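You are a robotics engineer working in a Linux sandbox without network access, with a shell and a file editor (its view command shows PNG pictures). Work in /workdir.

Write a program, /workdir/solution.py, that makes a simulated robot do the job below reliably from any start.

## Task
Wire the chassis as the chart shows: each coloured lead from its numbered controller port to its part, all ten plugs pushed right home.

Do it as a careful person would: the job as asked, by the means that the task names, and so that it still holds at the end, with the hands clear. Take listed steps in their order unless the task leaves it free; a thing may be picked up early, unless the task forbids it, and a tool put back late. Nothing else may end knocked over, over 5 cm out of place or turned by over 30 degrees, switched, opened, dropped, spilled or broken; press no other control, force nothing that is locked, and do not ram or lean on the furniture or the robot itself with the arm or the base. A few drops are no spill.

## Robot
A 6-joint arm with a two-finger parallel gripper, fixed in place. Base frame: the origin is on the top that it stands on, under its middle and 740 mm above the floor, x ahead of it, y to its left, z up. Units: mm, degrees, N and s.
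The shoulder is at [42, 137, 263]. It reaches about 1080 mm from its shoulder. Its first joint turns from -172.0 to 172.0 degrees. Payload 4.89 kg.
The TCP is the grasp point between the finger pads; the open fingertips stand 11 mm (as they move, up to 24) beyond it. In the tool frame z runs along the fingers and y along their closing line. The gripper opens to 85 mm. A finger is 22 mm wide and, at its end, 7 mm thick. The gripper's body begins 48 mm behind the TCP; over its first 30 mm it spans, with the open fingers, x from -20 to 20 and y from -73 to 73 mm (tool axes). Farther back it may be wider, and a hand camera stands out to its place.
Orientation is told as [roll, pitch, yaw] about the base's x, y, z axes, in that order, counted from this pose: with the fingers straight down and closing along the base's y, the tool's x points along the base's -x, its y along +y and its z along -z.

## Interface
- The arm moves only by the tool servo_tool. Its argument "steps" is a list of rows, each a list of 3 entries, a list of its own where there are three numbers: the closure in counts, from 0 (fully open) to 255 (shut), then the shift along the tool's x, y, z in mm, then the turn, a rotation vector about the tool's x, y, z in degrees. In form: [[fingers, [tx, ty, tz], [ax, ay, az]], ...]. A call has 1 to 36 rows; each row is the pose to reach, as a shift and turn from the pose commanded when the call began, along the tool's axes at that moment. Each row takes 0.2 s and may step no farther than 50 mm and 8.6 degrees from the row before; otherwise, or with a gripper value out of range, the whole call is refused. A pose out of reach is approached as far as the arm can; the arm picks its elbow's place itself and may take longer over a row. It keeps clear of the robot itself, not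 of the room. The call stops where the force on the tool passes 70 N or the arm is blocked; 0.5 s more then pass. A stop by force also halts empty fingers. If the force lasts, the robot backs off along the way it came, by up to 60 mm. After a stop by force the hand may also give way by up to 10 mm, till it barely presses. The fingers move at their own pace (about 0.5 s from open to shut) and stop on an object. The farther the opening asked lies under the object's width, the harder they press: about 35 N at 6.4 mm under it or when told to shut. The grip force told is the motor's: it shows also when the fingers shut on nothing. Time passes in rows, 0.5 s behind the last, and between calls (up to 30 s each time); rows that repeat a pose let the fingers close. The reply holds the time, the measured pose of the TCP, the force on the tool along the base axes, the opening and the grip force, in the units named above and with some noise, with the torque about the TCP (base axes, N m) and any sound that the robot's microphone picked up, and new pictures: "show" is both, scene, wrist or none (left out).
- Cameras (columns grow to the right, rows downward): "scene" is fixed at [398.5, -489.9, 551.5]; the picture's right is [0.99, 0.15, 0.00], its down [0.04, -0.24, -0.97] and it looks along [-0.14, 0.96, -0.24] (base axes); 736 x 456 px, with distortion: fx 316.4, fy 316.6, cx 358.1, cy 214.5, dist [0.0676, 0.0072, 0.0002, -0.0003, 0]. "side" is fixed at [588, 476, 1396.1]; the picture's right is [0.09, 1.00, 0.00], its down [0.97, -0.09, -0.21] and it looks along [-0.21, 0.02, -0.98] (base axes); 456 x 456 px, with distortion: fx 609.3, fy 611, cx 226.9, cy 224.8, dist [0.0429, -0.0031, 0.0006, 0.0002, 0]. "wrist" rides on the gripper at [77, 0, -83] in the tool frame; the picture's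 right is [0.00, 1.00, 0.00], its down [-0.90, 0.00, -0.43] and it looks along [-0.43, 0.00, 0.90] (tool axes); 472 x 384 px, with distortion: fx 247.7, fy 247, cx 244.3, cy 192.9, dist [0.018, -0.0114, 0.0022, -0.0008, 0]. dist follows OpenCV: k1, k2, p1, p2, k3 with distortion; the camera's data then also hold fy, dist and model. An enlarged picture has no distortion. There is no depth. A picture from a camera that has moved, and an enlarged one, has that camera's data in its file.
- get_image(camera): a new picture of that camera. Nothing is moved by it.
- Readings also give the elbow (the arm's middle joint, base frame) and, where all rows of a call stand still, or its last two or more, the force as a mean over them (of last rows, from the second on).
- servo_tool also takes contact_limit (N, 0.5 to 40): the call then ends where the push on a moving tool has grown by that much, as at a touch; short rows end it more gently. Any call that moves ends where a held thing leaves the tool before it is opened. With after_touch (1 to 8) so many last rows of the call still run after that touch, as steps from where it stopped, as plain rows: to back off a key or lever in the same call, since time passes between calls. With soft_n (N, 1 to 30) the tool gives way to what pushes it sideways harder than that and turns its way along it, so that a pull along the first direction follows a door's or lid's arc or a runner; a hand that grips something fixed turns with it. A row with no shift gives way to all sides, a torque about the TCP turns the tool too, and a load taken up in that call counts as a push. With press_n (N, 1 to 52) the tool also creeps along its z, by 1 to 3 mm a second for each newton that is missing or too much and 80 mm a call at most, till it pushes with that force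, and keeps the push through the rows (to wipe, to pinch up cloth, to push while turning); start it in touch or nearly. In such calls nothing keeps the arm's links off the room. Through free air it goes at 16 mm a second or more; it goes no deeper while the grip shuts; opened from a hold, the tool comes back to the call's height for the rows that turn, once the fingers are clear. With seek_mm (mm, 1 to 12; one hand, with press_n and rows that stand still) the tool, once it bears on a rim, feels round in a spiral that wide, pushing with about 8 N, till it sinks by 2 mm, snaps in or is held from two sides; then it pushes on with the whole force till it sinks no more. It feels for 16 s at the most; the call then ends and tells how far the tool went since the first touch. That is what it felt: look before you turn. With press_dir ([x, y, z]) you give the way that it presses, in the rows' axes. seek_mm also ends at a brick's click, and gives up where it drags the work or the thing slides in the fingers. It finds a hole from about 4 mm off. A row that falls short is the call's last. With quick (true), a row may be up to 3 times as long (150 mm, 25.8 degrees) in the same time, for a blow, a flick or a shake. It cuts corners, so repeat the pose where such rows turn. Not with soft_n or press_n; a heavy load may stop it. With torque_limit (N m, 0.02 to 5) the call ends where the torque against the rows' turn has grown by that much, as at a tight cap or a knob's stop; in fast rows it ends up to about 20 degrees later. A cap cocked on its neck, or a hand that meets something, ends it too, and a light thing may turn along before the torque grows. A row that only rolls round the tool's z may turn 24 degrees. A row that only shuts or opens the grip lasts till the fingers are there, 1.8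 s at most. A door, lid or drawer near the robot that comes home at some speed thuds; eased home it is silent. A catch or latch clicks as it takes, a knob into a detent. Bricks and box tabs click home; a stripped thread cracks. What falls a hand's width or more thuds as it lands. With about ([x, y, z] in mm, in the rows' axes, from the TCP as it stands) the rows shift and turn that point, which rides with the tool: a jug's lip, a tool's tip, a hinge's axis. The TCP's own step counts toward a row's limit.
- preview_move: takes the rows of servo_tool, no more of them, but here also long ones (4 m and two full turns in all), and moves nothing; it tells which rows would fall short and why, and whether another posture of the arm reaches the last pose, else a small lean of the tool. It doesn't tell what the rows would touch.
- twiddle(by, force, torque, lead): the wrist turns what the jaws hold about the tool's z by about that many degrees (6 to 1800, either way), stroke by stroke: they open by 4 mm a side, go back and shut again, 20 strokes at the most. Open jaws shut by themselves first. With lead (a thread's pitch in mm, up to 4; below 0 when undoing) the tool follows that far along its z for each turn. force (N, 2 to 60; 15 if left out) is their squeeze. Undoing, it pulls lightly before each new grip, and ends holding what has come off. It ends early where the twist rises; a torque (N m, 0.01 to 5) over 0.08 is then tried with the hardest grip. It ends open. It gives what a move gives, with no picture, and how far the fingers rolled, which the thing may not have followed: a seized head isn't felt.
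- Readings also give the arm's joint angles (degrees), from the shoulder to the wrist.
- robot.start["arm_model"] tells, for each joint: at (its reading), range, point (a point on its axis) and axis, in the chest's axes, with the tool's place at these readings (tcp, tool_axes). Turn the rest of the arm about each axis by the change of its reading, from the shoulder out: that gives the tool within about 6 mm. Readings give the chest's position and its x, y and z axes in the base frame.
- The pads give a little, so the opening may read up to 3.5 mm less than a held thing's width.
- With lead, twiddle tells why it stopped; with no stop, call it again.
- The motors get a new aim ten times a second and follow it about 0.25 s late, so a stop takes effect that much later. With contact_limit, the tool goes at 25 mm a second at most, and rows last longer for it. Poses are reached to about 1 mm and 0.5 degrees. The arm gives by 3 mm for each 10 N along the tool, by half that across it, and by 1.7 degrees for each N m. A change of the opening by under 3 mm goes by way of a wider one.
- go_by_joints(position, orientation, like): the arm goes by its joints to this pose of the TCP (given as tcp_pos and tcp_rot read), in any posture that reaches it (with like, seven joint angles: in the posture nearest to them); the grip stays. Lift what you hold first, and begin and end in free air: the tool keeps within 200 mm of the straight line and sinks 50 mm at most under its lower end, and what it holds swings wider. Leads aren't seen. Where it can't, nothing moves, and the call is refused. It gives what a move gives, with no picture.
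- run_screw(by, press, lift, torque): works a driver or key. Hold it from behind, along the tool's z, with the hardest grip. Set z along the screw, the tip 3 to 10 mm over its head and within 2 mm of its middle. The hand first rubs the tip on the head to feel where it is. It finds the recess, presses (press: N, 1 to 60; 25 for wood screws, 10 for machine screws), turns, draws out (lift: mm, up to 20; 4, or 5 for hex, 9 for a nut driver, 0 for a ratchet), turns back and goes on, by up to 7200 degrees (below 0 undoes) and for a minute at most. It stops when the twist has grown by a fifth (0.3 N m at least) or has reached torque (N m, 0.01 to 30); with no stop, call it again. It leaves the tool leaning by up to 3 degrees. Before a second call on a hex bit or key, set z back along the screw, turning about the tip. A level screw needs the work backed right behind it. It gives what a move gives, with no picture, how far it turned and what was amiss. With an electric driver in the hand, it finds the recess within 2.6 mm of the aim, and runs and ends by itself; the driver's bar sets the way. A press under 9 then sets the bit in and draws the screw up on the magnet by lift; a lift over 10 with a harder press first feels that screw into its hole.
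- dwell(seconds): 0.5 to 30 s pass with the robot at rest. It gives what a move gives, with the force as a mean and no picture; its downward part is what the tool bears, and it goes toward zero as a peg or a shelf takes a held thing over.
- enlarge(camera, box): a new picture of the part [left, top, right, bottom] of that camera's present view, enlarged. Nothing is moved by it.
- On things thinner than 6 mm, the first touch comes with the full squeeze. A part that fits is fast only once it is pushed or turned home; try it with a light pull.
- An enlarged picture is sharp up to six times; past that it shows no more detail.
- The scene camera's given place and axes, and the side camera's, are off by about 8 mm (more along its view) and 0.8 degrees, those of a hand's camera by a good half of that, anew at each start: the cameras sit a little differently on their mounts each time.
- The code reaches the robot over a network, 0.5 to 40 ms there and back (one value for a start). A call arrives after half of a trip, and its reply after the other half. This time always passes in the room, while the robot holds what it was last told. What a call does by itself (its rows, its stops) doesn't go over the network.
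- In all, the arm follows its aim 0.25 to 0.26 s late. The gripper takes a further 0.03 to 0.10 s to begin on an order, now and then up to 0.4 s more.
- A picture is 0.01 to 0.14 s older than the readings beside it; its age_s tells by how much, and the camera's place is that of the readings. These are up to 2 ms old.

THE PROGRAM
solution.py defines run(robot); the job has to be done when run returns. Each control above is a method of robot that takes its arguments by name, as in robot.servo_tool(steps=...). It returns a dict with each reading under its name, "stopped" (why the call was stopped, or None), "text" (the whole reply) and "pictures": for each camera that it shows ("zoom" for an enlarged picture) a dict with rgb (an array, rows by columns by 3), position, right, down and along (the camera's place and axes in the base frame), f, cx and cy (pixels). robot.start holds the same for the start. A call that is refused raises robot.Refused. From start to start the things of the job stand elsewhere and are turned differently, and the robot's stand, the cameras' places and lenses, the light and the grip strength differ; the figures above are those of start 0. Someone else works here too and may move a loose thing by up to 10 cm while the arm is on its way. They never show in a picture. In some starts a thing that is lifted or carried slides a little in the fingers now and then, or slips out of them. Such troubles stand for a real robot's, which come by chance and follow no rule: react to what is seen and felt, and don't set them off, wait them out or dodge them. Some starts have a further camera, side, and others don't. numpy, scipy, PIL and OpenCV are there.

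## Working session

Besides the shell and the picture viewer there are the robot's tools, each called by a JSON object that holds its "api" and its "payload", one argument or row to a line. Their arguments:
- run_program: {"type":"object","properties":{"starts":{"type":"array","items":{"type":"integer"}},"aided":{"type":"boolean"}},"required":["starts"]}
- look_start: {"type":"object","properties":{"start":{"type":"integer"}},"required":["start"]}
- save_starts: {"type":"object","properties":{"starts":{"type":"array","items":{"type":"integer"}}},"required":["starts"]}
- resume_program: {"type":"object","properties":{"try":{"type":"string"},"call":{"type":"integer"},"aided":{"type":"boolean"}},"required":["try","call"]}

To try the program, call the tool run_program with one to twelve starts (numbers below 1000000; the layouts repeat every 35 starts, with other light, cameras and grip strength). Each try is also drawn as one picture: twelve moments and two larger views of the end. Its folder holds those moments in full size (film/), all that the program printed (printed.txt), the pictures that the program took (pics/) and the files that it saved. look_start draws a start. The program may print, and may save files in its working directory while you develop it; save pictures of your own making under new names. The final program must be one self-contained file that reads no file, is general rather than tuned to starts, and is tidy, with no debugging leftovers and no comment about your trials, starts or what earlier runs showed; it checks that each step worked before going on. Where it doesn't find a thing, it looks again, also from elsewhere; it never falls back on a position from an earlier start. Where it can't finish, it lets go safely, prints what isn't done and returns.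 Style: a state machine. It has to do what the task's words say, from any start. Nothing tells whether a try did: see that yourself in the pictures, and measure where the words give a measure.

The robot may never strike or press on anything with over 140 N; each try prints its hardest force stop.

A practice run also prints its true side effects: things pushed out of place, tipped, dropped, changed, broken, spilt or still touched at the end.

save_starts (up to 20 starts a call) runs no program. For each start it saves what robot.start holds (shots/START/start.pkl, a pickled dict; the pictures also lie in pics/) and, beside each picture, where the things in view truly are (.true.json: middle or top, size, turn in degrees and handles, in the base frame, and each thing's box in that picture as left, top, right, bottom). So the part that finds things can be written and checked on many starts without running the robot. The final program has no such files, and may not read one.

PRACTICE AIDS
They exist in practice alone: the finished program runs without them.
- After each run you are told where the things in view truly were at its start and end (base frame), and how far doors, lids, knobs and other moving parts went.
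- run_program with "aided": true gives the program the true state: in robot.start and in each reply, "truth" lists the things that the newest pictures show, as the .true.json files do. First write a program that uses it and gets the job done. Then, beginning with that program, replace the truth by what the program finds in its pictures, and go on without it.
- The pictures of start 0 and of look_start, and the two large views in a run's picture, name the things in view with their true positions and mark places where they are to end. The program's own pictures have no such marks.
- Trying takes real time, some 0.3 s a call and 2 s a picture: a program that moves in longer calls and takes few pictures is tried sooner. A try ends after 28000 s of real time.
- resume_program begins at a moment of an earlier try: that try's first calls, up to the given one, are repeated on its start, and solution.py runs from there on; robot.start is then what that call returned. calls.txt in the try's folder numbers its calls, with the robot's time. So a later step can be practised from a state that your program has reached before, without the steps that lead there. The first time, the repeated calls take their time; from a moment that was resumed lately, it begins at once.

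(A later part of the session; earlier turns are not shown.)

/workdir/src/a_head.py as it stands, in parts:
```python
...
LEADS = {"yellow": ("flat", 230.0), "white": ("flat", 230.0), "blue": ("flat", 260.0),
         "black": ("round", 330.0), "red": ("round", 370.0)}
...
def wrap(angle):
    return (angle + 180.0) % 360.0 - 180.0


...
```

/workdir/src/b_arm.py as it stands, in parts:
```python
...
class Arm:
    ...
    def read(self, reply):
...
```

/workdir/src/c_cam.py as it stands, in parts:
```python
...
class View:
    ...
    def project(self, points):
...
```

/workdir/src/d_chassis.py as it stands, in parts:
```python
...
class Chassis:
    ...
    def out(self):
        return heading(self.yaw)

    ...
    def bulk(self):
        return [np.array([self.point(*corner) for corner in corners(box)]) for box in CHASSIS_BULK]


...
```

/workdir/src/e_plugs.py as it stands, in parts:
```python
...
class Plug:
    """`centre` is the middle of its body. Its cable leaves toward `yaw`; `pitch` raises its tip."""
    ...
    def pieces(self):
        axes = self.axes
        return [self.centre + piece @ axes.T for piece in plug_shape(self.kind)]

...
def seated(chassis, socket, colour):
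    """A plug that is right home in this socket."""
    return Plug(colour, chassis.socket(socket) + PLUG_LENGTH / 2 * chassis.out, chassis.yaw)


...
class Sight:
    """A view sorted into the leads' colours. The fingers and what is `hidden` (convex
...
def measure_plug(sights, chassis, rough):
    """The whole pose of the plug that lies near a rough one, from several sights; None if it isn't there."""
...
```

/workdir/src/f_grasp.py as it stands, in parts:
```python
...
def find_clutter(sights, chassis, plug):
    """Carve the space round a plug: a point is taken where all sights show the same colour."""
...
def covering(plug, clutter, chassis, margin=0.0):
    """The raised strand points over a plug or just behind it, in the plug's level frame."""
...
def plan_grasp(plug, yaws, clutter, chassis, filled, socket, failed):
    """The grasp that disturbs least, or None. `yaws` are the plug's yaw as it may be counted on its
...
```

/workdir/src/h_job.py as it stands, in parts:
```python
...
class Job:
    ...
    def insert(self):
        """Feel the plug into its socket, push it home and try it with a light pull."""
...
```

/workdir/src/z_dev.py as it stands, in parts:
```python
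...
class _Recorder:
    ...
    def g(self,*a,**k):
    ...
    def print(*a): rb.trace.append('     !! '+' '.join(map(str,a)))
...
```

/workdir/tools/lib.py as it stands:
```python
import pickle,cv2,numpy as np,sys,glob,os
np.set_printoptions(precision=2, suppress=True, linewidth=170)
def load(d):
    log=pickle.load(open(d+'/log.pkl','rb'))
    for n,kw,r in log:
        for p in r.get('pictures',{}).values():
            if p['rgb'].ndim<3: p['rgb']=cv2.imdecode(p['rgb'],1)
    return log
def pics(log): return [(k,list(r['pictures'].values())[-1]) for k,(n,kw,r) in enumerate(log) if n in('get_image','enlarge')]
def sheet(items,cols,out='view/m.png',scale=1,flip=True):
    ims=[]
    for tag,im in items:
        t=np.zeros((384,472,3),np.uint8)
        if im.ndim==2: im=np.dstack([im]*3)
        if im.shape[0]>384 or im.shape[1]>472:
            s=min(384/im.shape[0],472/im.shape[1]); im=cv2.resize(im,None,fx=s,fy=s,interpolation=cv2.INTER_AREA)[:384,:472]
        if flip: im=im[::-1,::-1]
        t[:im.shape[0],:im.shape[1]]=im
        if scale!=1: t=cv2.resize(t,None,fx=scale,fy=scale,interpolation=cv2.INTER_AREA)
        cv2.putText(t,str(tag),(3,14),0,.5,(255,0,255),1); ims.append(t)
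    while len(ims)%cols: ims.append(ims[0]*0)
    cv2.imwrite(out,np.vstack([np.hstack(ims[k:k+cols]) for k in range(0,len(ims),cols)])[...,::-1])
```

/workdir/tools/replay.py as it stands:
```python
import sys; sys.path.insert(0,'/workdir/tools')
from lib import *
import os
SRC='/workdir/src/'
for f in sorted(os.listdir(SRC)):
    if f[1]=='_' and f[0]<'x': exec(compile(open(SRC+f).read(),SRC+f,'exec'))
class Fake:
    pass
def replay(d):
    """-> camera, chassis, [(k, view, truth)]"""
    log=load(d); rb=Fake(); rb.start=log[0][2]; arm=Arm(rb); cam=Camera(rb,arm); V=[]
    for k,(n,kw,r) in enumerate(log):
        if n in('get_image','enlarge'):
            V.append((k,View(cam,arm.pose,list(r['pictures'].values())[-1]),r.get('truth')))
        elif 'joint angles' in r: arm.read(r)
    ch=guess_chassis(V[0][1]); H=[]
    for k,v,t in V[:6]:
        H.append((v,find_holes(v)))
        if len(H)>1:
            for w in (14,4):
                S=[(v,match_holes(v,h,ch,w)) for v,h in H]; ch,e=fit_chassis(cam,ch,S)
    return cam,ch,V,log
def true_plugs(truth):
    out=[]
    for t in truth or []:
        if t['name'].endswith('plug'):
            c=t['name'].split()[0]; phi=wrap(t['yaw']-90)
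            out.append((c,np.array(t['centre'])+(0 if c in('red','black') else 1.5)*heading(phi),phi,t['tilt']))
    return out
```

{"api": "run_program", "payload": {
  "starts": [0,1,4,13,17,28],
  "aided": true
}}

```text
start 0: the program ran to its end; ended at 1049 s after 673 calls; force stops 0; side effects: none; picture: runs/012_start0/film.png
truly, at the start (base frame, mm): yellow lead middle [416.0, 686.0, 3.0]; yellow plug middle [329.0, 658.0, 7.0], turned 85.0 degrees; yellow plug middle [334.0, 728.0, 7.0], turned 85.0 degrees; black lead middle [445.0, 373.0, 3.0]; black plug middle [329.0, 375.0, 7.0], turned 61.0 degrees; black plug middle [383.0, 471.0, 7.0], turned 61.0 degrees; red lead middle [386.0, 528.0, 3.0]; red plug middle [278.0, 460.0, 7.0], turned 92.0 degrees; red plug middle [272.0, 620.0, 7.0], turned 92.0 degrees; white lead middle [427.0, 197.0, 3.0]; white plug middle [349.0, 145.0, 7.0], turned 102.0 degrees; white plug middle [333.0, 213.0, 7.0], turned 102.0 degrees; blue lead middle [383.0, 866.0, 3.0]; blue plug middle [298.0, 805.0, 7.0], turned 103.0 degrees; blue plug middle [281.0, 884.0, 7.0], turned 103.0 degrees
truly, at the end (base frame, mm): yellow lead middle [310.0, 385.0, 37.0]; yellow plug middle [227.0, 339.0, 48.0], turned 92.0 degrees; yellow plug middle [226.0, 426.0, 48.0], turned 90.0 degrees; black lead middle [371.0, 331.0, 16.0]; black plug middle [229.0, 256.0, 48.0], turned 90.0 degrees; black plug middle [398.0, 495.0, 7.0], turned 11.0 degrees; red lead middle [313.0, 639.0, 22.0]; red plug middle [229.0, 498.0, 47.0], turned 89.0 degrees; red plug middle [228.0, 791.0, 48.0], turned 91.0 degrees; white lead middle [310.0, 584.0, 35.0]; white plug middle [226.0, 534.0, 49.0], turned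 90.0 degrees; white plug middle [226.0, 641.0, 49.0], turned 90.0 degrees; blue lead middle [383.0, 866.0, 3.0]; blue plug middle [298.0, 805.0, 7.0], turned 103.0 degrees; blue plug middle [281.0, 884.0, 7.0], turned 103.0 degrees
7 setbacks; ['     !! Not done: black plug in 2, blue plug in 5, blue plug in DISPLAY'] 1592 s

start 1: the program ran to its end; ended at 1721 s after 1202 calls; force stops 0; side effects: none; picture: runs/012_start1/film.png
truly, at the start (base frame, mm): yellow lead middle [408.0, 715.0, 3.0]; yellow plug middle [338.0, 664.0, 7.0], turned 111.0 degrees; yellow plug middle [313.0, 730.0, 7.0], turned 111.0 degrees; black lead middle [457.0, 310.0, 5.0]; black plug middle [345.0, 300.0, 7.0], turned 65.0 degrees; black plug middle [384.0, 402.0, 7.0], turned 68.0 degrees; red lead middle [377.0, 483.0, 3.0]; red plug middle [241.0, 433.0, 7.0], turned 72.0 degrees; red plug middle [292.0, 585.0, 7.0], turned 72.0 degrees; white lead middle [434.0, 219.0, 4.0]; white plug middle [344.0, 183.0, 7.0], turned 90.0 degrees; white plug middle [350.0, 245.0, 8.0], turned 99.0 degrees; blue lead middle [476.0, 795.0, 3.0]; blue plug middle [382.0, 751.0, 7.0], turned 93.0 degrees; blue plug middle [379.0, 831.0, 7.0], turned 93.0 degrees
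truly, at the end (base frame, mm): yellow lead middle [323.0, 398.0, 20.0]; yellow plug middle [398.0, 435.0, 7.0], turned -58.0 degrees; yellow plug middle [227.0, 426.0, 48.0], turned 90.0 degrees; black lead middle [307.0, 382.0, 30.0]; black plug middle [229.0, 257.0, 48.0], turned -87.0 degrees; black plug middle [229.0, 463.0, 48.0], turned 92.0 degrees; red lead middle [311.0, 634.0, 12.0]; red plug middle [243.0, 445.0, 7.0], turned 135.0 degrees; red plug middle [229.0, 791.0, 49.0], turned 90.0 degrees; white lead middle [308.0, 588.0, 27.0]; white plug middle [227.0, 534.0, 49.0], turned 90.0 degrees; white plug middle [227.0, 641.0, 48.0], turned 89.0 degrees; blue lead middle [476.0, 810.0, 3.0]; blue plug middle [384.0, 756.0, 7.0], turned 103.0 degrees; blue plug middle [378.0, 832.0, 7.0], turned 98.0 degrees
30 setbacks; ['     !! Not done: yellow plug in SWITCH, red plug in 3, blue plug in 5, blue plug in DISPLAY'] 2812 s

start 4: the program ran to its end; ended at 988 s after 576 calls; force stops 0; side effects: none; picture: runs/012_start4/film.png
truly, at the start (base frame, mm): yellow lead middle [405.0, 688.0, 3.0]; yellow plug middle [318.0, 657.0, 7.0], turned 88.0 degrees; yellow plug middle [321.0, 727.0, 7.0], turned 88.0 degrees; black lead middle [406.0, 285.0, 4.0]; black plug middle [292.0, 267.0, 7.0], turned 70.0 degrees; black plug middle [328.0, 371.0, 7.0], turned 71.0 degrees; red lead middle [381.0, 404.0, 3.0]; red plug middle [253.0, 350.0, 7.0], turned 78.0 degrees; red plug middle [286.0, 506.0, 7.0], turned 78.0 degrees; white lead middle [361.0, 165.0, 3.0]; white plug middle [283.0, 112.0, 7.0], turned 103.0 degrees; white plug middle [267.0, 180.0, 7.0], turned 103.0 degrees; blue lead middle [350.0, 754.0, 8.0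]; blue plug middle [251.0, 726.0, 7.0], turned 84.0 degrees; blue plug middle [260.0, 806.0, 7.0], turned 84.0 degrees
truly, at the end (base frame, mm): yellow lead middle [311.0, 382.0, 41.0]; yellow plug middle [227.0, 338.0, 48.0], turned 90.0 degrees; yellow plug middle [227.0, 426.0, 49.0], turned 90.0 degrees; black lead middle [318.0, 359.0, 31.0]; black plug middle [229.0, 256.0, 49.0], turned 91.0 degrees; black plug middle [228.0, 462.0, 49.0], turned 90.0 degrees; red lead middle [319.0, 644.0, 35.0]; red plug middle [228.0, 498.0, 49.0], turned 90.0 degrees; red plug middle [228.0, 791.0, 49.0], turned 89.0 degrees; white lead middle [311.0, 587.0, 35.0]; white plug middle [227.0, 534.0, 49.0], turned 91.0 degrees; white plug middle [226.0, 641.0, 48.0], turned 90.0 degrees; blue lead middle [315.0, 638.0, 32.0]; blue plug middle [226.0, 570.0, 48.0], turned 91.0 degrees; blue plug middle [226.0, 711.0, 48.0], turned 89.0 degrees
0 setbacks; ['     !! All ten plugs are home.'] 1608 s

start 13: the program ran to its end; ended at 1286 s after 764 calls; force stops 0; side effects: none; picture: runs/012_start13/film.png
truly, at the start (base frame, mm): yellow lead middle [371.0, 596.0, 3.0]; yellow plug middle [284.0, 565.0, 7.0], turned 87.0 degrees; yellow plug middle [287.0, 635.0, 7.0], turned 87.0 degrees; black lead middle [394.0, 344.0, 3.0]; black plug middle [311.0, 263.0, 7.0], turned 106.0 degrees; black plug middle [281.0, 369.0, 7.0], turned 106.0 degrees; red lead middle [399.0, 527.0, 4.0]; red plug middle [290.0, 440.0, 7.0], turned 93.0 degrees; red plug middle [282.0, 600.0, 7.0], turned 93.0 degrees; white lead middle [421.0, 193.0, 3.0]; white plug middle [337.0, 151.0, 7.0], turned 95.0 degrees; white plug middle [331.0, 221.0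, 7.0], turned 95.0 degrees; blue lead middle [397.0, 807.0, 3.0]; blue plug middle [310.0, 750.0, 7.0], turned 100.0 degrees; blue plug middle [295.0, 829.0, 7.0], turned 100.0 degrees; wiring chart middle [-22.0, 455.0, 133.0], turned 91.0 degrees
truly, at the end (base frame, mm): yellow lead middle [311.0, 384.0, 35.0]; yellow plug middle [228.0, 338.0, 48.0], turned 91.0 degrees; yellow plug middle [227.0, 426.0, 48.0], turned 90.0 degrees; black lead middle [316.0, 355.0, 25.0]; black plug middle [229.0, 256.0, 48.0], turned 91.0 degrees; black plug middle [230.0, 462.0, 48.0], turned 90.0 degrees; red lead middle [319.0, 643.0, 30.0]; red plug middle [230.0, 498.0, 48.0], turned 89.0 degrees; red plug middle [230.0, 791.0, 49.0], turned 89.0 degrees; white lead middle [309.0, 589.0, 27.0]; white plug middle [228.0, 534.0, 48.0], turned 91.0 degrees; white plug middle [228.0, 641.0, 48.0], turned 89.0 degrees; blue lead middle [362.0, 681.0, 16.0]; blue plug middle [331.0, 592.0, 7.0], turned 118.0 degrees; blue plug middle [230.0, 709.0, 48.0], turned 85.0 degrees
0 setbacks; ['     !! All ten plugs are home.'] 2111 s

start 17: the program ran to its end; ended at 1492 s after 949 calls; force stops 0; side effects: none; picture: runs/012_start17/film.png
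truly, at the start (base frame, mm): yellow lead middle [345.0, 730.0, 3.0]; yellow plug middle [290.0, 657.0, 7.0], turned 121.0 degrees; yellow plug middle [254.0, 716.0, 7.0], turned 121.0 degrees; black lead middle [350.0, 347.0, 4.0]; black plug middle [256.0, 283.0, 7.0], turned 97.0 degrees; black plug middle [243.0, 392.0, 7.0], turned 97.0 degrees; red lead middle [388.0, 540.0, 3.0]; red plug middle [301.0, 431.0, 7.0], turned 106.0 degrees; red plug middle [256.0, 585.0, 7.0], turned 106.0 degrees; white lead middle [435.0, 287.0, 3.0]; white plug middle [359.0, 230.0, 7.0], turned 105.0 degrees; white plug middle [341.0, 298.0, 7.0], turned 105.0 degrees; blue lead middle [381.0, 823.0, 3.0]; blue plug middle [283.0, 787.0, 7.0], turned 88.0 degrees; blue plug middle [286.0, 867.0, 7.0], turned 88.0 degrees; wiring chart middle [-33.0, 529.0, 133.0], turned 93.0 degrees
truly, at the end (base frame, mm): yellow lead middle [354.0, 435.0, 41.0]; yellow plug middle [409.0, 517.0, 11.0], turned -177.0 degrees; yellow plug middle [228.0, 426.0, 48.0], turned 90.0 degrees; black lead middle [318.0, 356.0, 30.0]; black plug middle [230.0, 256.0, 49.0], turned 90.0 degrees; black plug middle [229.0, 462.0, 48.0], turned 90.0 degrees; red lead middle [350.0, 679.0, 21.0]; red plug middle [382.0, 496.0, 10.0], turned 178.0 degrees; red plug middle [229.0, 790.0, 48.0], turned 89.0 degrees; white lead middle [310.0, 579.0, 29.0]; white plug middle [229.0, 533.0, 47.0], turned 87.0 degrees; white plug middle [228.0, 640.0, 48.0], turned 88.0 degrees; blue lead middle [384.0, 859.0, 3.0]; blue plug middle [292.0, 825.0, 7.0], turned 92.0 degrees; blue plug middle [285.0, 868.0, 7.0], turned 101.0 degrees
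11 setbacks; ['     !! Not done: yellow plug in SWITCH, red plug in 3, blue plug in 5, blue plug in DISPLAY'] 2227 s

start 28: the program ran to its end; ended at 1311 s after 854 calls; force stops 0; side effects: none; picture: runs/012_start28/film.png
truly, at the start (base frame, mm): yellow lead middle [417.0, 626.0, 3.0]; yellow plug middle [328.0, 648.0, 7.0], turned 54.0 degrees; yellow plug middle [369.0, 705.0, 7.0], turned 54.0 degrees; black lead middle [359.0, 280.0, 4.0]; black plug middle [257.0, 223.0, 7.0], turned 92.0 degrees; black plug middle [258.0, 329.0, 8.0], turned 95.0 degrees; red lead middle [392.0, 410.0, 5.0]; red plug middle [261.0, 376.0, 7.0], turned 70.0 degrees; red plug middle [312.0, 524.0, 7.0], turned 70.0 degrees; white lead middle [409.0, 185.0, 4.0]; white plug middle [316.0, 169.0, 7.0], turned 78.0 degrees; white plug middle [331.0, 237.0, 7.0], turned 77.0 degrees; blue lead middle [369.0, 759.0, 3.0]; blue plug middle [260.0, 742.0, 7.0], turned 68.0 degrees; blue plug middle [290.0, 816.0, 7.0], turned 68.0 degrees; wiring chart middle [-43.0, 581.0, 133.0], turned 86.0 degrees
truly, at the end (base frame, mm): yellow lead middle [330.0, 514.0, 27.0]; yellow plug middle [228.0, 427.0, 48.0], turned 91.0 degrees; yellow plug middle [380.0, 534.0, 10.0], turned -148.0 degrees; black lead middle [318.0, 359.0, 23.0]; black plug middle [230.0, 257.0, 48.0], turned 92.0 degrees; black plug middle [230.0, 461.0, 47.0], turned 88.0 degrees; red lead middle [321.0, 637.0, 31.0]; red plug middle [230.0, 499.0, 48.0], turned 93.0 degrees; red plug middle [230.0, 790.0, 48.0], turned 86.0 degrees; white lead middle [308.0, 574.0, 33.0]; white plug middle [227.0, 534.0, 48.0], turned 89.0 degrees; white plug middle [228.0, 640.0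, 48.0], turned 87.0 degrees; blue lead middle [314.0, 622.0, 31.0]; blue plug middle [228.0, 570.0, 48.0], turned 89.0 degrees; blue plug middle [228.0, 710.0, 48.0], turned 86.0 degrees
6 setbacks; ['     !! Not done: yellow plug in SWITCH'] 2320 s
```

```bash
cd /workdir; cut -c1-200 runs/012_start0/trace.txt | grep -v -E "carry->insert|take->carry"
```

```text
   1 t=19 locate->read cpu=1
  15 t=19 read->survey cpu=0
  15 t=26 survey->inspect cpu=3 FAN black [329.6 373.9   7. ] y-29 p0 r0
  21 t=33 inspect->take cpu=2 FAN black [328.8 374.4   7.1] y-29 p1 r0 true [329.0, 375.0, 7.0] -29 90 | flip=0 (15, 1.8, 0) open=21 free=1
  36 t=67 insert->survey cpu=0 [36 6: F  [243.3 256.   69.3]] [37 3: it sank and bears again, or is held from two si snap [234.5 256.7  70.9]] [38 6: F  [234.4 256.8  71. ]] [39 4: F  [234.4 256.8  71
  42 t=74 survey->inspect cpu=2 SWITCH yellow [331.  658.4   7. ] y-6 p0 r0
  48 t=79 inspect->take cpu=2 SWITCH yellow [330.1 658.1   6.9] y-5 p0 r-0 true [329.0, 658.0, 7.0] -5 90 | flip=0 (15, 1.8, 0) open=24 free=1
  64 t=121 insert->survey cpu=0 [64 6: F  [245.7 337.8  68.8]] [65 3: it sank and bears again, or is held from two si snap [233.5 338.   70.7]] [66 6: F  [233.6 337.9  70.7]] [67 4: F  [233.6 337.9  7
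  70 t=128 survey->inspect cpu=2 3 red [278. 459.   7.] y1 p0 r0
  76 t=133 inspect->take cpu=1 3 red [277.6 459.2   7. ] y2 p1 r-0 true [278.0, 460.0, 7.0] 2 90 | flip=0 (15, 1.8, 0) open=21 free=1
  91 t=163 insert->survey cpu=0 [91 5: F  [245.7 498.1  70.6]] [92 3: it sank and bears again, or is held from two si snap [235.1 497.9  71.1]] [93 7: F  [235.  498.   71.2]] [94 2: F  [235.1 498.   7
  97 t=171 survey->inspect cpu=2 1 yellow [357.  539.5   7. ] y-95 p0 r0
 103 t=176 inspect->take cpu=3 1 yellow [359.3 539.5  11.1] y-91 p-8 r-4 true [360.0, 542.0, 12.0] -93 84 | flip=0 (15, 1.8, 0) open=25 free=1
 118 t=212 insert->survey cpu=0 [118 5: F  [246.6 426.2  64.5]] [119 3: it sank and bears again, or is held from two si snap [234.3 426.2  64.9]] [120 6: F  [234.2 426.3  65. ]] [121 3: F  [234.3 426.
 124 t=219 survey->inspect cpu=2 2 black [370.3 463.2   7. ] y-74 p0 r0
 130 t=224 inspect->take cpu=3 2 black [370.8 464.    7.6] y-74 p-0 r-9 true [371.0, 465.0, 7.0] -75 88 | flip=0 (15, 1.8, 0) open=23 free=0
 136 t=236 take->uncover cpu=0 w=13.8
 142 t=245 uncover->survey cpu=0 [142 8: F  [411.1 423.   31.6]]
 145 t=253 survey->inspect cpu=2 2 black [404.9 429.4   7. ] y-73 p0 r0
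 151 t=258 inspect->take cpu=3 2 black [405.3 430.5   9.5] y-73 p1 r-15 true [407.0, 431.0, 11.0] -75 93 | flip=0 (15, 1.8, 12) open=24 free=0
 157 t=273 take->uncover cpu=0 w=14.0
 166 t=280 uncover->survey cpu=0
 169 t=288 survey->inspect cpu=2 2 black [396.7 396.7   7. ] y-69 p0 r0
 175 t=293 inspect->take cpu=3 2 black [397.7 396.9   7.7] y-69 p-0 r-10 true [398.0, 397.0, 7.0] -70 90 | flip=0 (15, 1.8, 0) open=23 free=0
 181 t=306 take->uncover cpu=0 w=13.8
 188 t=312 uncover->survey cpu=0
 191 t=320 survey->inspect cpu=2 POWER red [288.2 594.    7. ] y-15 p0 r0
 197 t=325 inspect->take cpu=3 POWER red [287.5 594.2   6.8] y-18 p0 r0 true [288.0, 594.0, 7.0] -18 90 | flip=0 (15, 1.8, 0) open=21 free=1
 213 t=368 insert->survey cpu=0 [213 7: F  [241.4 791.1  68.2]] [214 3: it sank and bears again, or is held from two si snap [233.2 791.4  69.9]] [215 8: F  [233.1 791.3  70. ]] [216 4: F  [233.1 791.
 219 t=375 survey->inspect cpu=2 SENSOR white [334.4 212.8   7. ] y13 p0 r0
 225 t=381 inspect->take cpu=3 SENSOR white [334.6 213.5   7. ] y12 p0 r-0 true [333.0, 213.0, 7.0] 12 90 | flip=1 (15, 1.8, -36) open=24 free=0
 231 t=399 take->uncover cpu=0 w=17.2
 240 t=407 uncover->survey cpu=0
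 243 t=418 survey->inspect cpu=2 SENSOR white [309.3 166.2   7. ] y24 p0 r0
 250 t=424 inspect->take cpu=3 SENSOR white [309.2 166.4   7.4] y23 p-1 r-0 true [308.0, 166.0, 7.0] 23 90 | flip=1 (15, 1.8, 0) open=24 free=1
 267 t=478 insert->survey cpu=0 [267 6: F  [245.  641.3  68.1]] [268 3: it sank and bears again, or is held from two si snap [233.  640.9  70. ]] [269 8: F  [232.9 640.9  70.1]] [270 4: F  [233.  640.
 273 t=489 survey->inspect cpu=2 4 white [398.  447.2   7. ] y100 p0 r0
 280 t=495 inspect->take cpu=3 4 white [398.3 447.    6.9] y100 p0 r0 true [399.0, 445.0, 7.0] 101 90 | flip=1 (15, 1.8, -12) open=24 free=0
 286 t=510 take->uncover cpu=0 w=17.2
 294 t=517 uncover->survey cpu=0
 297 t=525 survey->inspect cpu=2 4 white [364.7 453.3   7. ] y87 p0 r0
 303 t=530 inspect->take cpu=4 4 white [366.9 454.8  11.1] y87 p3 r-47 true [368.0, 453.0, 11.0] 88 94 | flip=1 (15, 1.8, 0) open=27 free=0
     !! white plug for 4: the fingers shut to 17.0 mm
 309 t=544 take->uncover cpu=0 w=17.0
 316 t=552 uncover->survey cpu=0
 319 t=561 survey->inspect cpu=2 4 white [406.2 492.2   7. ] y95 p0 r0
 325 t=566 inspect->take cpu=3 4 white [406.1 490.6   7. ] y94 p0 r1 true [407.0, 489.0, 7.0] 95 90 | flip=1 (8, 1.8, 0) open=24 free=1
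 342 t=604 insert->survey cpu=0 [342 5: F  [242.9 533.5  68.5]] [343 3: it sank and bears again, or is held from two si snap [231.4 534.2  69.4]] [344 8: F  [231.3 534.2  69.6]] [345 4: F  [231.6 534.
 348 t=614 survey->inspect cpu=1 5 blue [300.3 805.6   7. ] y9 p0 r0
     !! blue plug for 5: not there at a close look
 355 t=617 inspect->survey cpu=0
 357 t=624 survey->inspect cpu=1 5 blue [300.1 805.8   7. ] y12 p0 r0
     !! blue plug for 5: not there at a close look
 363 t=627 inspect->survey cpu=0
 365 t=646 survey->inspect cpu=3 5 blue [300.  806.3   7. ] y11 p0 r0
     !! blue plug for 5: not there at a close look
 381 t=648 inspect->survey cpu=0
 383 t=666 survey->inspect cpu=3 DISPLAY blue [282.1 884.3   7. ] y11 p0 r0
     !! blue plug for DISPLAY: not there at a close look
 399 t=669 inspect->survey cpu=0
 401 t=687 survey->inspect cpu=3 DISPLAY blue [282.3 883.6   7. ] y10 p0 r0
     !! blue plug for DISPLAY: not there at a close look
 417 t=690 inspect->survey cpu=0
 419 t=708 survey->inspect cpu=3 DISPLAY blue [282.  884.3   7. ] y11 p0 r0
     !! blue plug for DISPLAY: not there at a close look
 435 t=710 inspect->survey cpu=0
 437 t=729 survey->inspect cpu=3 2 black [347.5 529.3   7. ] y-81 p0 r0
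 453 t=734 inspect->take cpu=3 2 black [349.1 528.8   7.6] y-82 p-0 r-9 true [350.0, 529.0, 7.0] -82 90 | flip=0 (15, 1.8, 12) open=23 free=0
 459 t=748 take->uncover cpu=0 w=13.9
 466 t=756 uncover->survey cpu=0
 469 t=776 survey->inspect cpu=3 2 black [398.1 508.6   7. ] y-84 p0 r0
 485 t=781 inspect->take cpu=2 2 black [399.  508.    7.4] y-84 p0 r-7 true [399.0, 509.0, 7.0] -85 90 | flip=0 (15, 1.8, 0) open=22 free=0
 491 t=794 take->uncover cpu=0 w=14.1
 498 t=801 uncover->survey cpu=0
 501 t=822 survey->inspect cpu=3 2 black [369.4 483.8   7. ] y-76 p0 r0
 517 t=827 inspect->take cpu=2 2 black [370.  484.1   7.6] y-76 p0 r-9 true [370.0, 485.0, 7.0] -77 90 | flip=0 (15, 1.8, 0) open=23 free=0
 523 t=838 take->uncover cpu=0 w=14.0
 528 t=844 uncover->survey cpu=0
 531 t=866 survey->inspect cpu=3 2 black [399.9 494.7   7. ] y-82 p0 r0
 547 t=870 inspect->take cpu=2 2 black [400.8 496.    7.9] y-81 p-0 r79 true [401.0, 496.0, 7.0] -82 90 | flip=0 (15, 1.8, 0) open=23 free=0
 553 t=883 take->uncover cpu=0 w=14.2
 560 t=890 uncover->survey cpu=0
 563 t=911 survey->inspect cpu=3 2 black [365.1 482.8   7. ] y-76 p0 r0
 579 t=916 inspect->take cpu=2 2 black [365.9 483.1   7.6] y-75 p0 r81 true [366.0, 484.0, 7.0] -76 90 | flip=0 (15, 1.8, 0) open=23 free=0
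 585 t=928 take->uncover cpu=0 w=14.2
 592 t=935 uncover->survey cpu=0
 595 t=957 survey->inspect cpu=3 2 black [397.9 494.4   7. ] y-81 p0 r0
 611 t=962 inspect->take cpu=2 2 black [398.3 495.1   7.3] y-80 p-0 r-5 true [399.0, 496.0, 7.0] -81 90 | flip=0 (15, 1.8, 0) open=22 free=0
 617 t=974 take->uncover cpu=0 w=13.9
 624 t=981 uncover->survey cpu=0
 627 t=1002 survey->inspect cpu=3 2 black [364.5 482.6   7. ] y-71 p0 r0
 643 t=1006 inspect->take cpu=2 2 black [364.8 483.1   7.7] y-71 p0 r-10 true [365.0, 484.0, 7.0] -72 90 | flip=0 (15, 1.8, 0) open=23 free=0
 649 t=1017 take->uncover cpu=0 w=14.1
 654 t=1024 uncover->survey cpu=0
 657 t=1047 survey->check cpu=3 2 black [364.8 483.1   7.7] y-71 p0 r-10
 673 t=1047 check->finish cpu=0
     !! Not done: black plug in 2, blue plug in 5, blue plug in DISPLAY
 673 t=1049 finish->None cpu=0
```

```bash
cd /workdir; cat > tools/insp.py <<'E'
exec(open('/workdir/tools/replay.py').read())
import re
PAL={'yellow':(255,230,0),'red':(255,0,0),'blue':(0,80,255),'black':(200,0,200),'white':(255,255,255)}
WIR={};PAR={}
for port,colour,part in [(1,"yellow","SWITCH"),(2,"black","FAN"),(3,"red","POWER"),(4,"white","SENSOR"),(5,"blue","DISPLAY")]: WIR.update({port:colour,part:colour}); PAR.update({port:part,part:port})
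def steps(d):
    """[(k0,k1,socket,rough,filled,line)] for each inspect state"""
    L=[l for l in open(d+'/trace.txt') if re.match(r'\s*\d+ t=',l)]; out=[]; filled=set(); txt=open(d+'/trace.txt').read().split('\n')
    for a,b,c in zip(L,L[1:],L[2:]):
        if 'survey->inspect' in a:
            m=re.search(r'cpu=\d+ (\w+) (\w+) \[(.*?)\] y(-?\d+)',a); s=m[1]; s=int(s) if s.isdigit() else s
            out.append((int(b.split()[0]),int(c.split()[0]),s,Plug(m[2],np.array(m[3].split(),float),float(m[4])),set(filled),b))
        if 'insert->survey' in a: filled.add(s)
    return out
def sights_of(ch,V,log,k0,k1,filled):
    hid=ch.bulk()+[np.vstack(seated(ch,n,WIR[n]).pieces()[1:3]) for n in filled]
    return [Sight(v,85,hid) for k,v,t in V if k0<=k<k1]
def draw(SS,ch,p,cl,tag,classes=False):
    items=[]
    for S in SS:
        im=S.view.rgb.copy()
        if classes:
            im=np.zeros_like(im)
            for c in LEADS: im=np.maximum(im,(S.shares[c][...,None]*PAL[c]).astype(np.uint8))
        im[~S.known]=im[~S.known]//2+40
        if p is not None:
            for pc in p.pieces(): cv2.polylines(im,[cv2.convexHull(np.round(S.view.project(pc)*16).astype(np.int32))],True,(0,255,255),1,8,4)
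        items.append((tag,im))
    while len(items)<3: items.append((tag,np.zeros((384,472,3),np.uint8)))
    top=np.zeros((384,472,3),np.uint8)
    if p is not None:
        f=lambda q:np.round(np.c_[236-(q[:,1]-p.centre[1])*2.1,192-(q[:,0]-p.centre[0])*2.1]).astype(np.int32)
        for u in f(cl.lumps): cv2.circle(top,tuple(u),1,(120,120,120),-1)
        o=np.argsort(cl.strands[:,2])
        for u,z in zip(f(cl.strands[o]),cl.strands[o,2]): cv2.circle(top,tuple(u),2,(0,200,0) if z<4.5 else (0,200,255) if z<11 else (255,255,0) if z<25 else (255,60,60),-1)
        for pc in p.pieces(): cv2.polylines(top,[cv2.convexHull(f(pc))],True,(255,255,255),1)
    return items+[(tag,top)]
if __name__=='__main__':
    items=[]; cache={}
    for a in sys.argv[1:]:
        d,k=a.rstrip('c').split(':'); d='runs/'+d
        if d not in cache: cache={d:replay(d)}
        cam,ch,V,log=cache[d]
        k0,k1,s,rough,filled,line=[x for x in steps(d) if x[0]==int(k)][0]
        SS=sights_of(ch,V,log,k0,k1,filled); p=measure_plug(SS,ch,rough) if len(SS)>1 else None; cl=None
        if p is not None:
            cl=find_clutter(SS,ch,p); g=plan_grasp(p,[wrap(p.yaw)],cl,ch,filled,s,Counter())
            print(a,p.colour,p.centre,round(p.yaw),round(p.pitch),round(p.roll),g and (g.manner,g.free),'over',len(covering(p,cl,ch)),covering(p,cl,ch)[:3].round().tolist())
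        items+=draw(SS,ch,p,cl,a,a.endswith('c'))
    sheet(items,4,scale=.8 if len(items)<=16 else .6)
E
python tools/insp.py 012_start0:130 012_start0:611c 012_start0:225 012_start0:280; cat > /tmp/a.py <<'E'
import sys; sys.path.insert(0,'tools')
from lib import *
log=load('runs/012_start0')
for k in range(354,358): print(k,log[k][0],log[k][2].get('stopped'),log[k][2].get('tcp_pos'),log[k][2].get('joint angles'))
E
python /tmp/a.py
```

```text
012_start0:130 black [370.79 463.96   7.6 ] -74 0 -9 ((15, 1.8, 0), False) over 6 [[-16.0, 2.0, 5.0], [-20.0, 3.0, 5.0], [-17.0, 5.0, 6.0]]
012_start0:611c black [398.34 495.13   7.3 ] -80 0 -5 ((15, 1.8, 0), False) over 2 [[-17.0, 5.0, 7.0], [-19.0, 5.0, 7.0]]
012_start0:225 white [334.6  213.49   7.04] 12 0 0 ((15, 1.8, -36), False) over 62 [[-12.0, 9.0, 5.0], [-11.0, 8.0, 7.0], [-9.0, 8.0, 8.0]]
012_start0:280 white [398.33 446.98   6.94] 100 0 0 ((15, 1.8, -12), False) over 21 [[44.0, 7.0, 4.0], [34.0, 6.0, 4.0], [36.0, 6.0, 4.0]]
354 get_image None None None
355 servo_tool None [301.7, 732.4, 147.2] [56.3, 50.5, 0.0, 60.2, 98.5, 73.0, -125.3]
356 enlarge None None None
357 servo_tool None [411.7, 756.7, 201.5] [52.1, 58.0, 0.0, 37.6, 86.8, 77.3, -125.9]
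```

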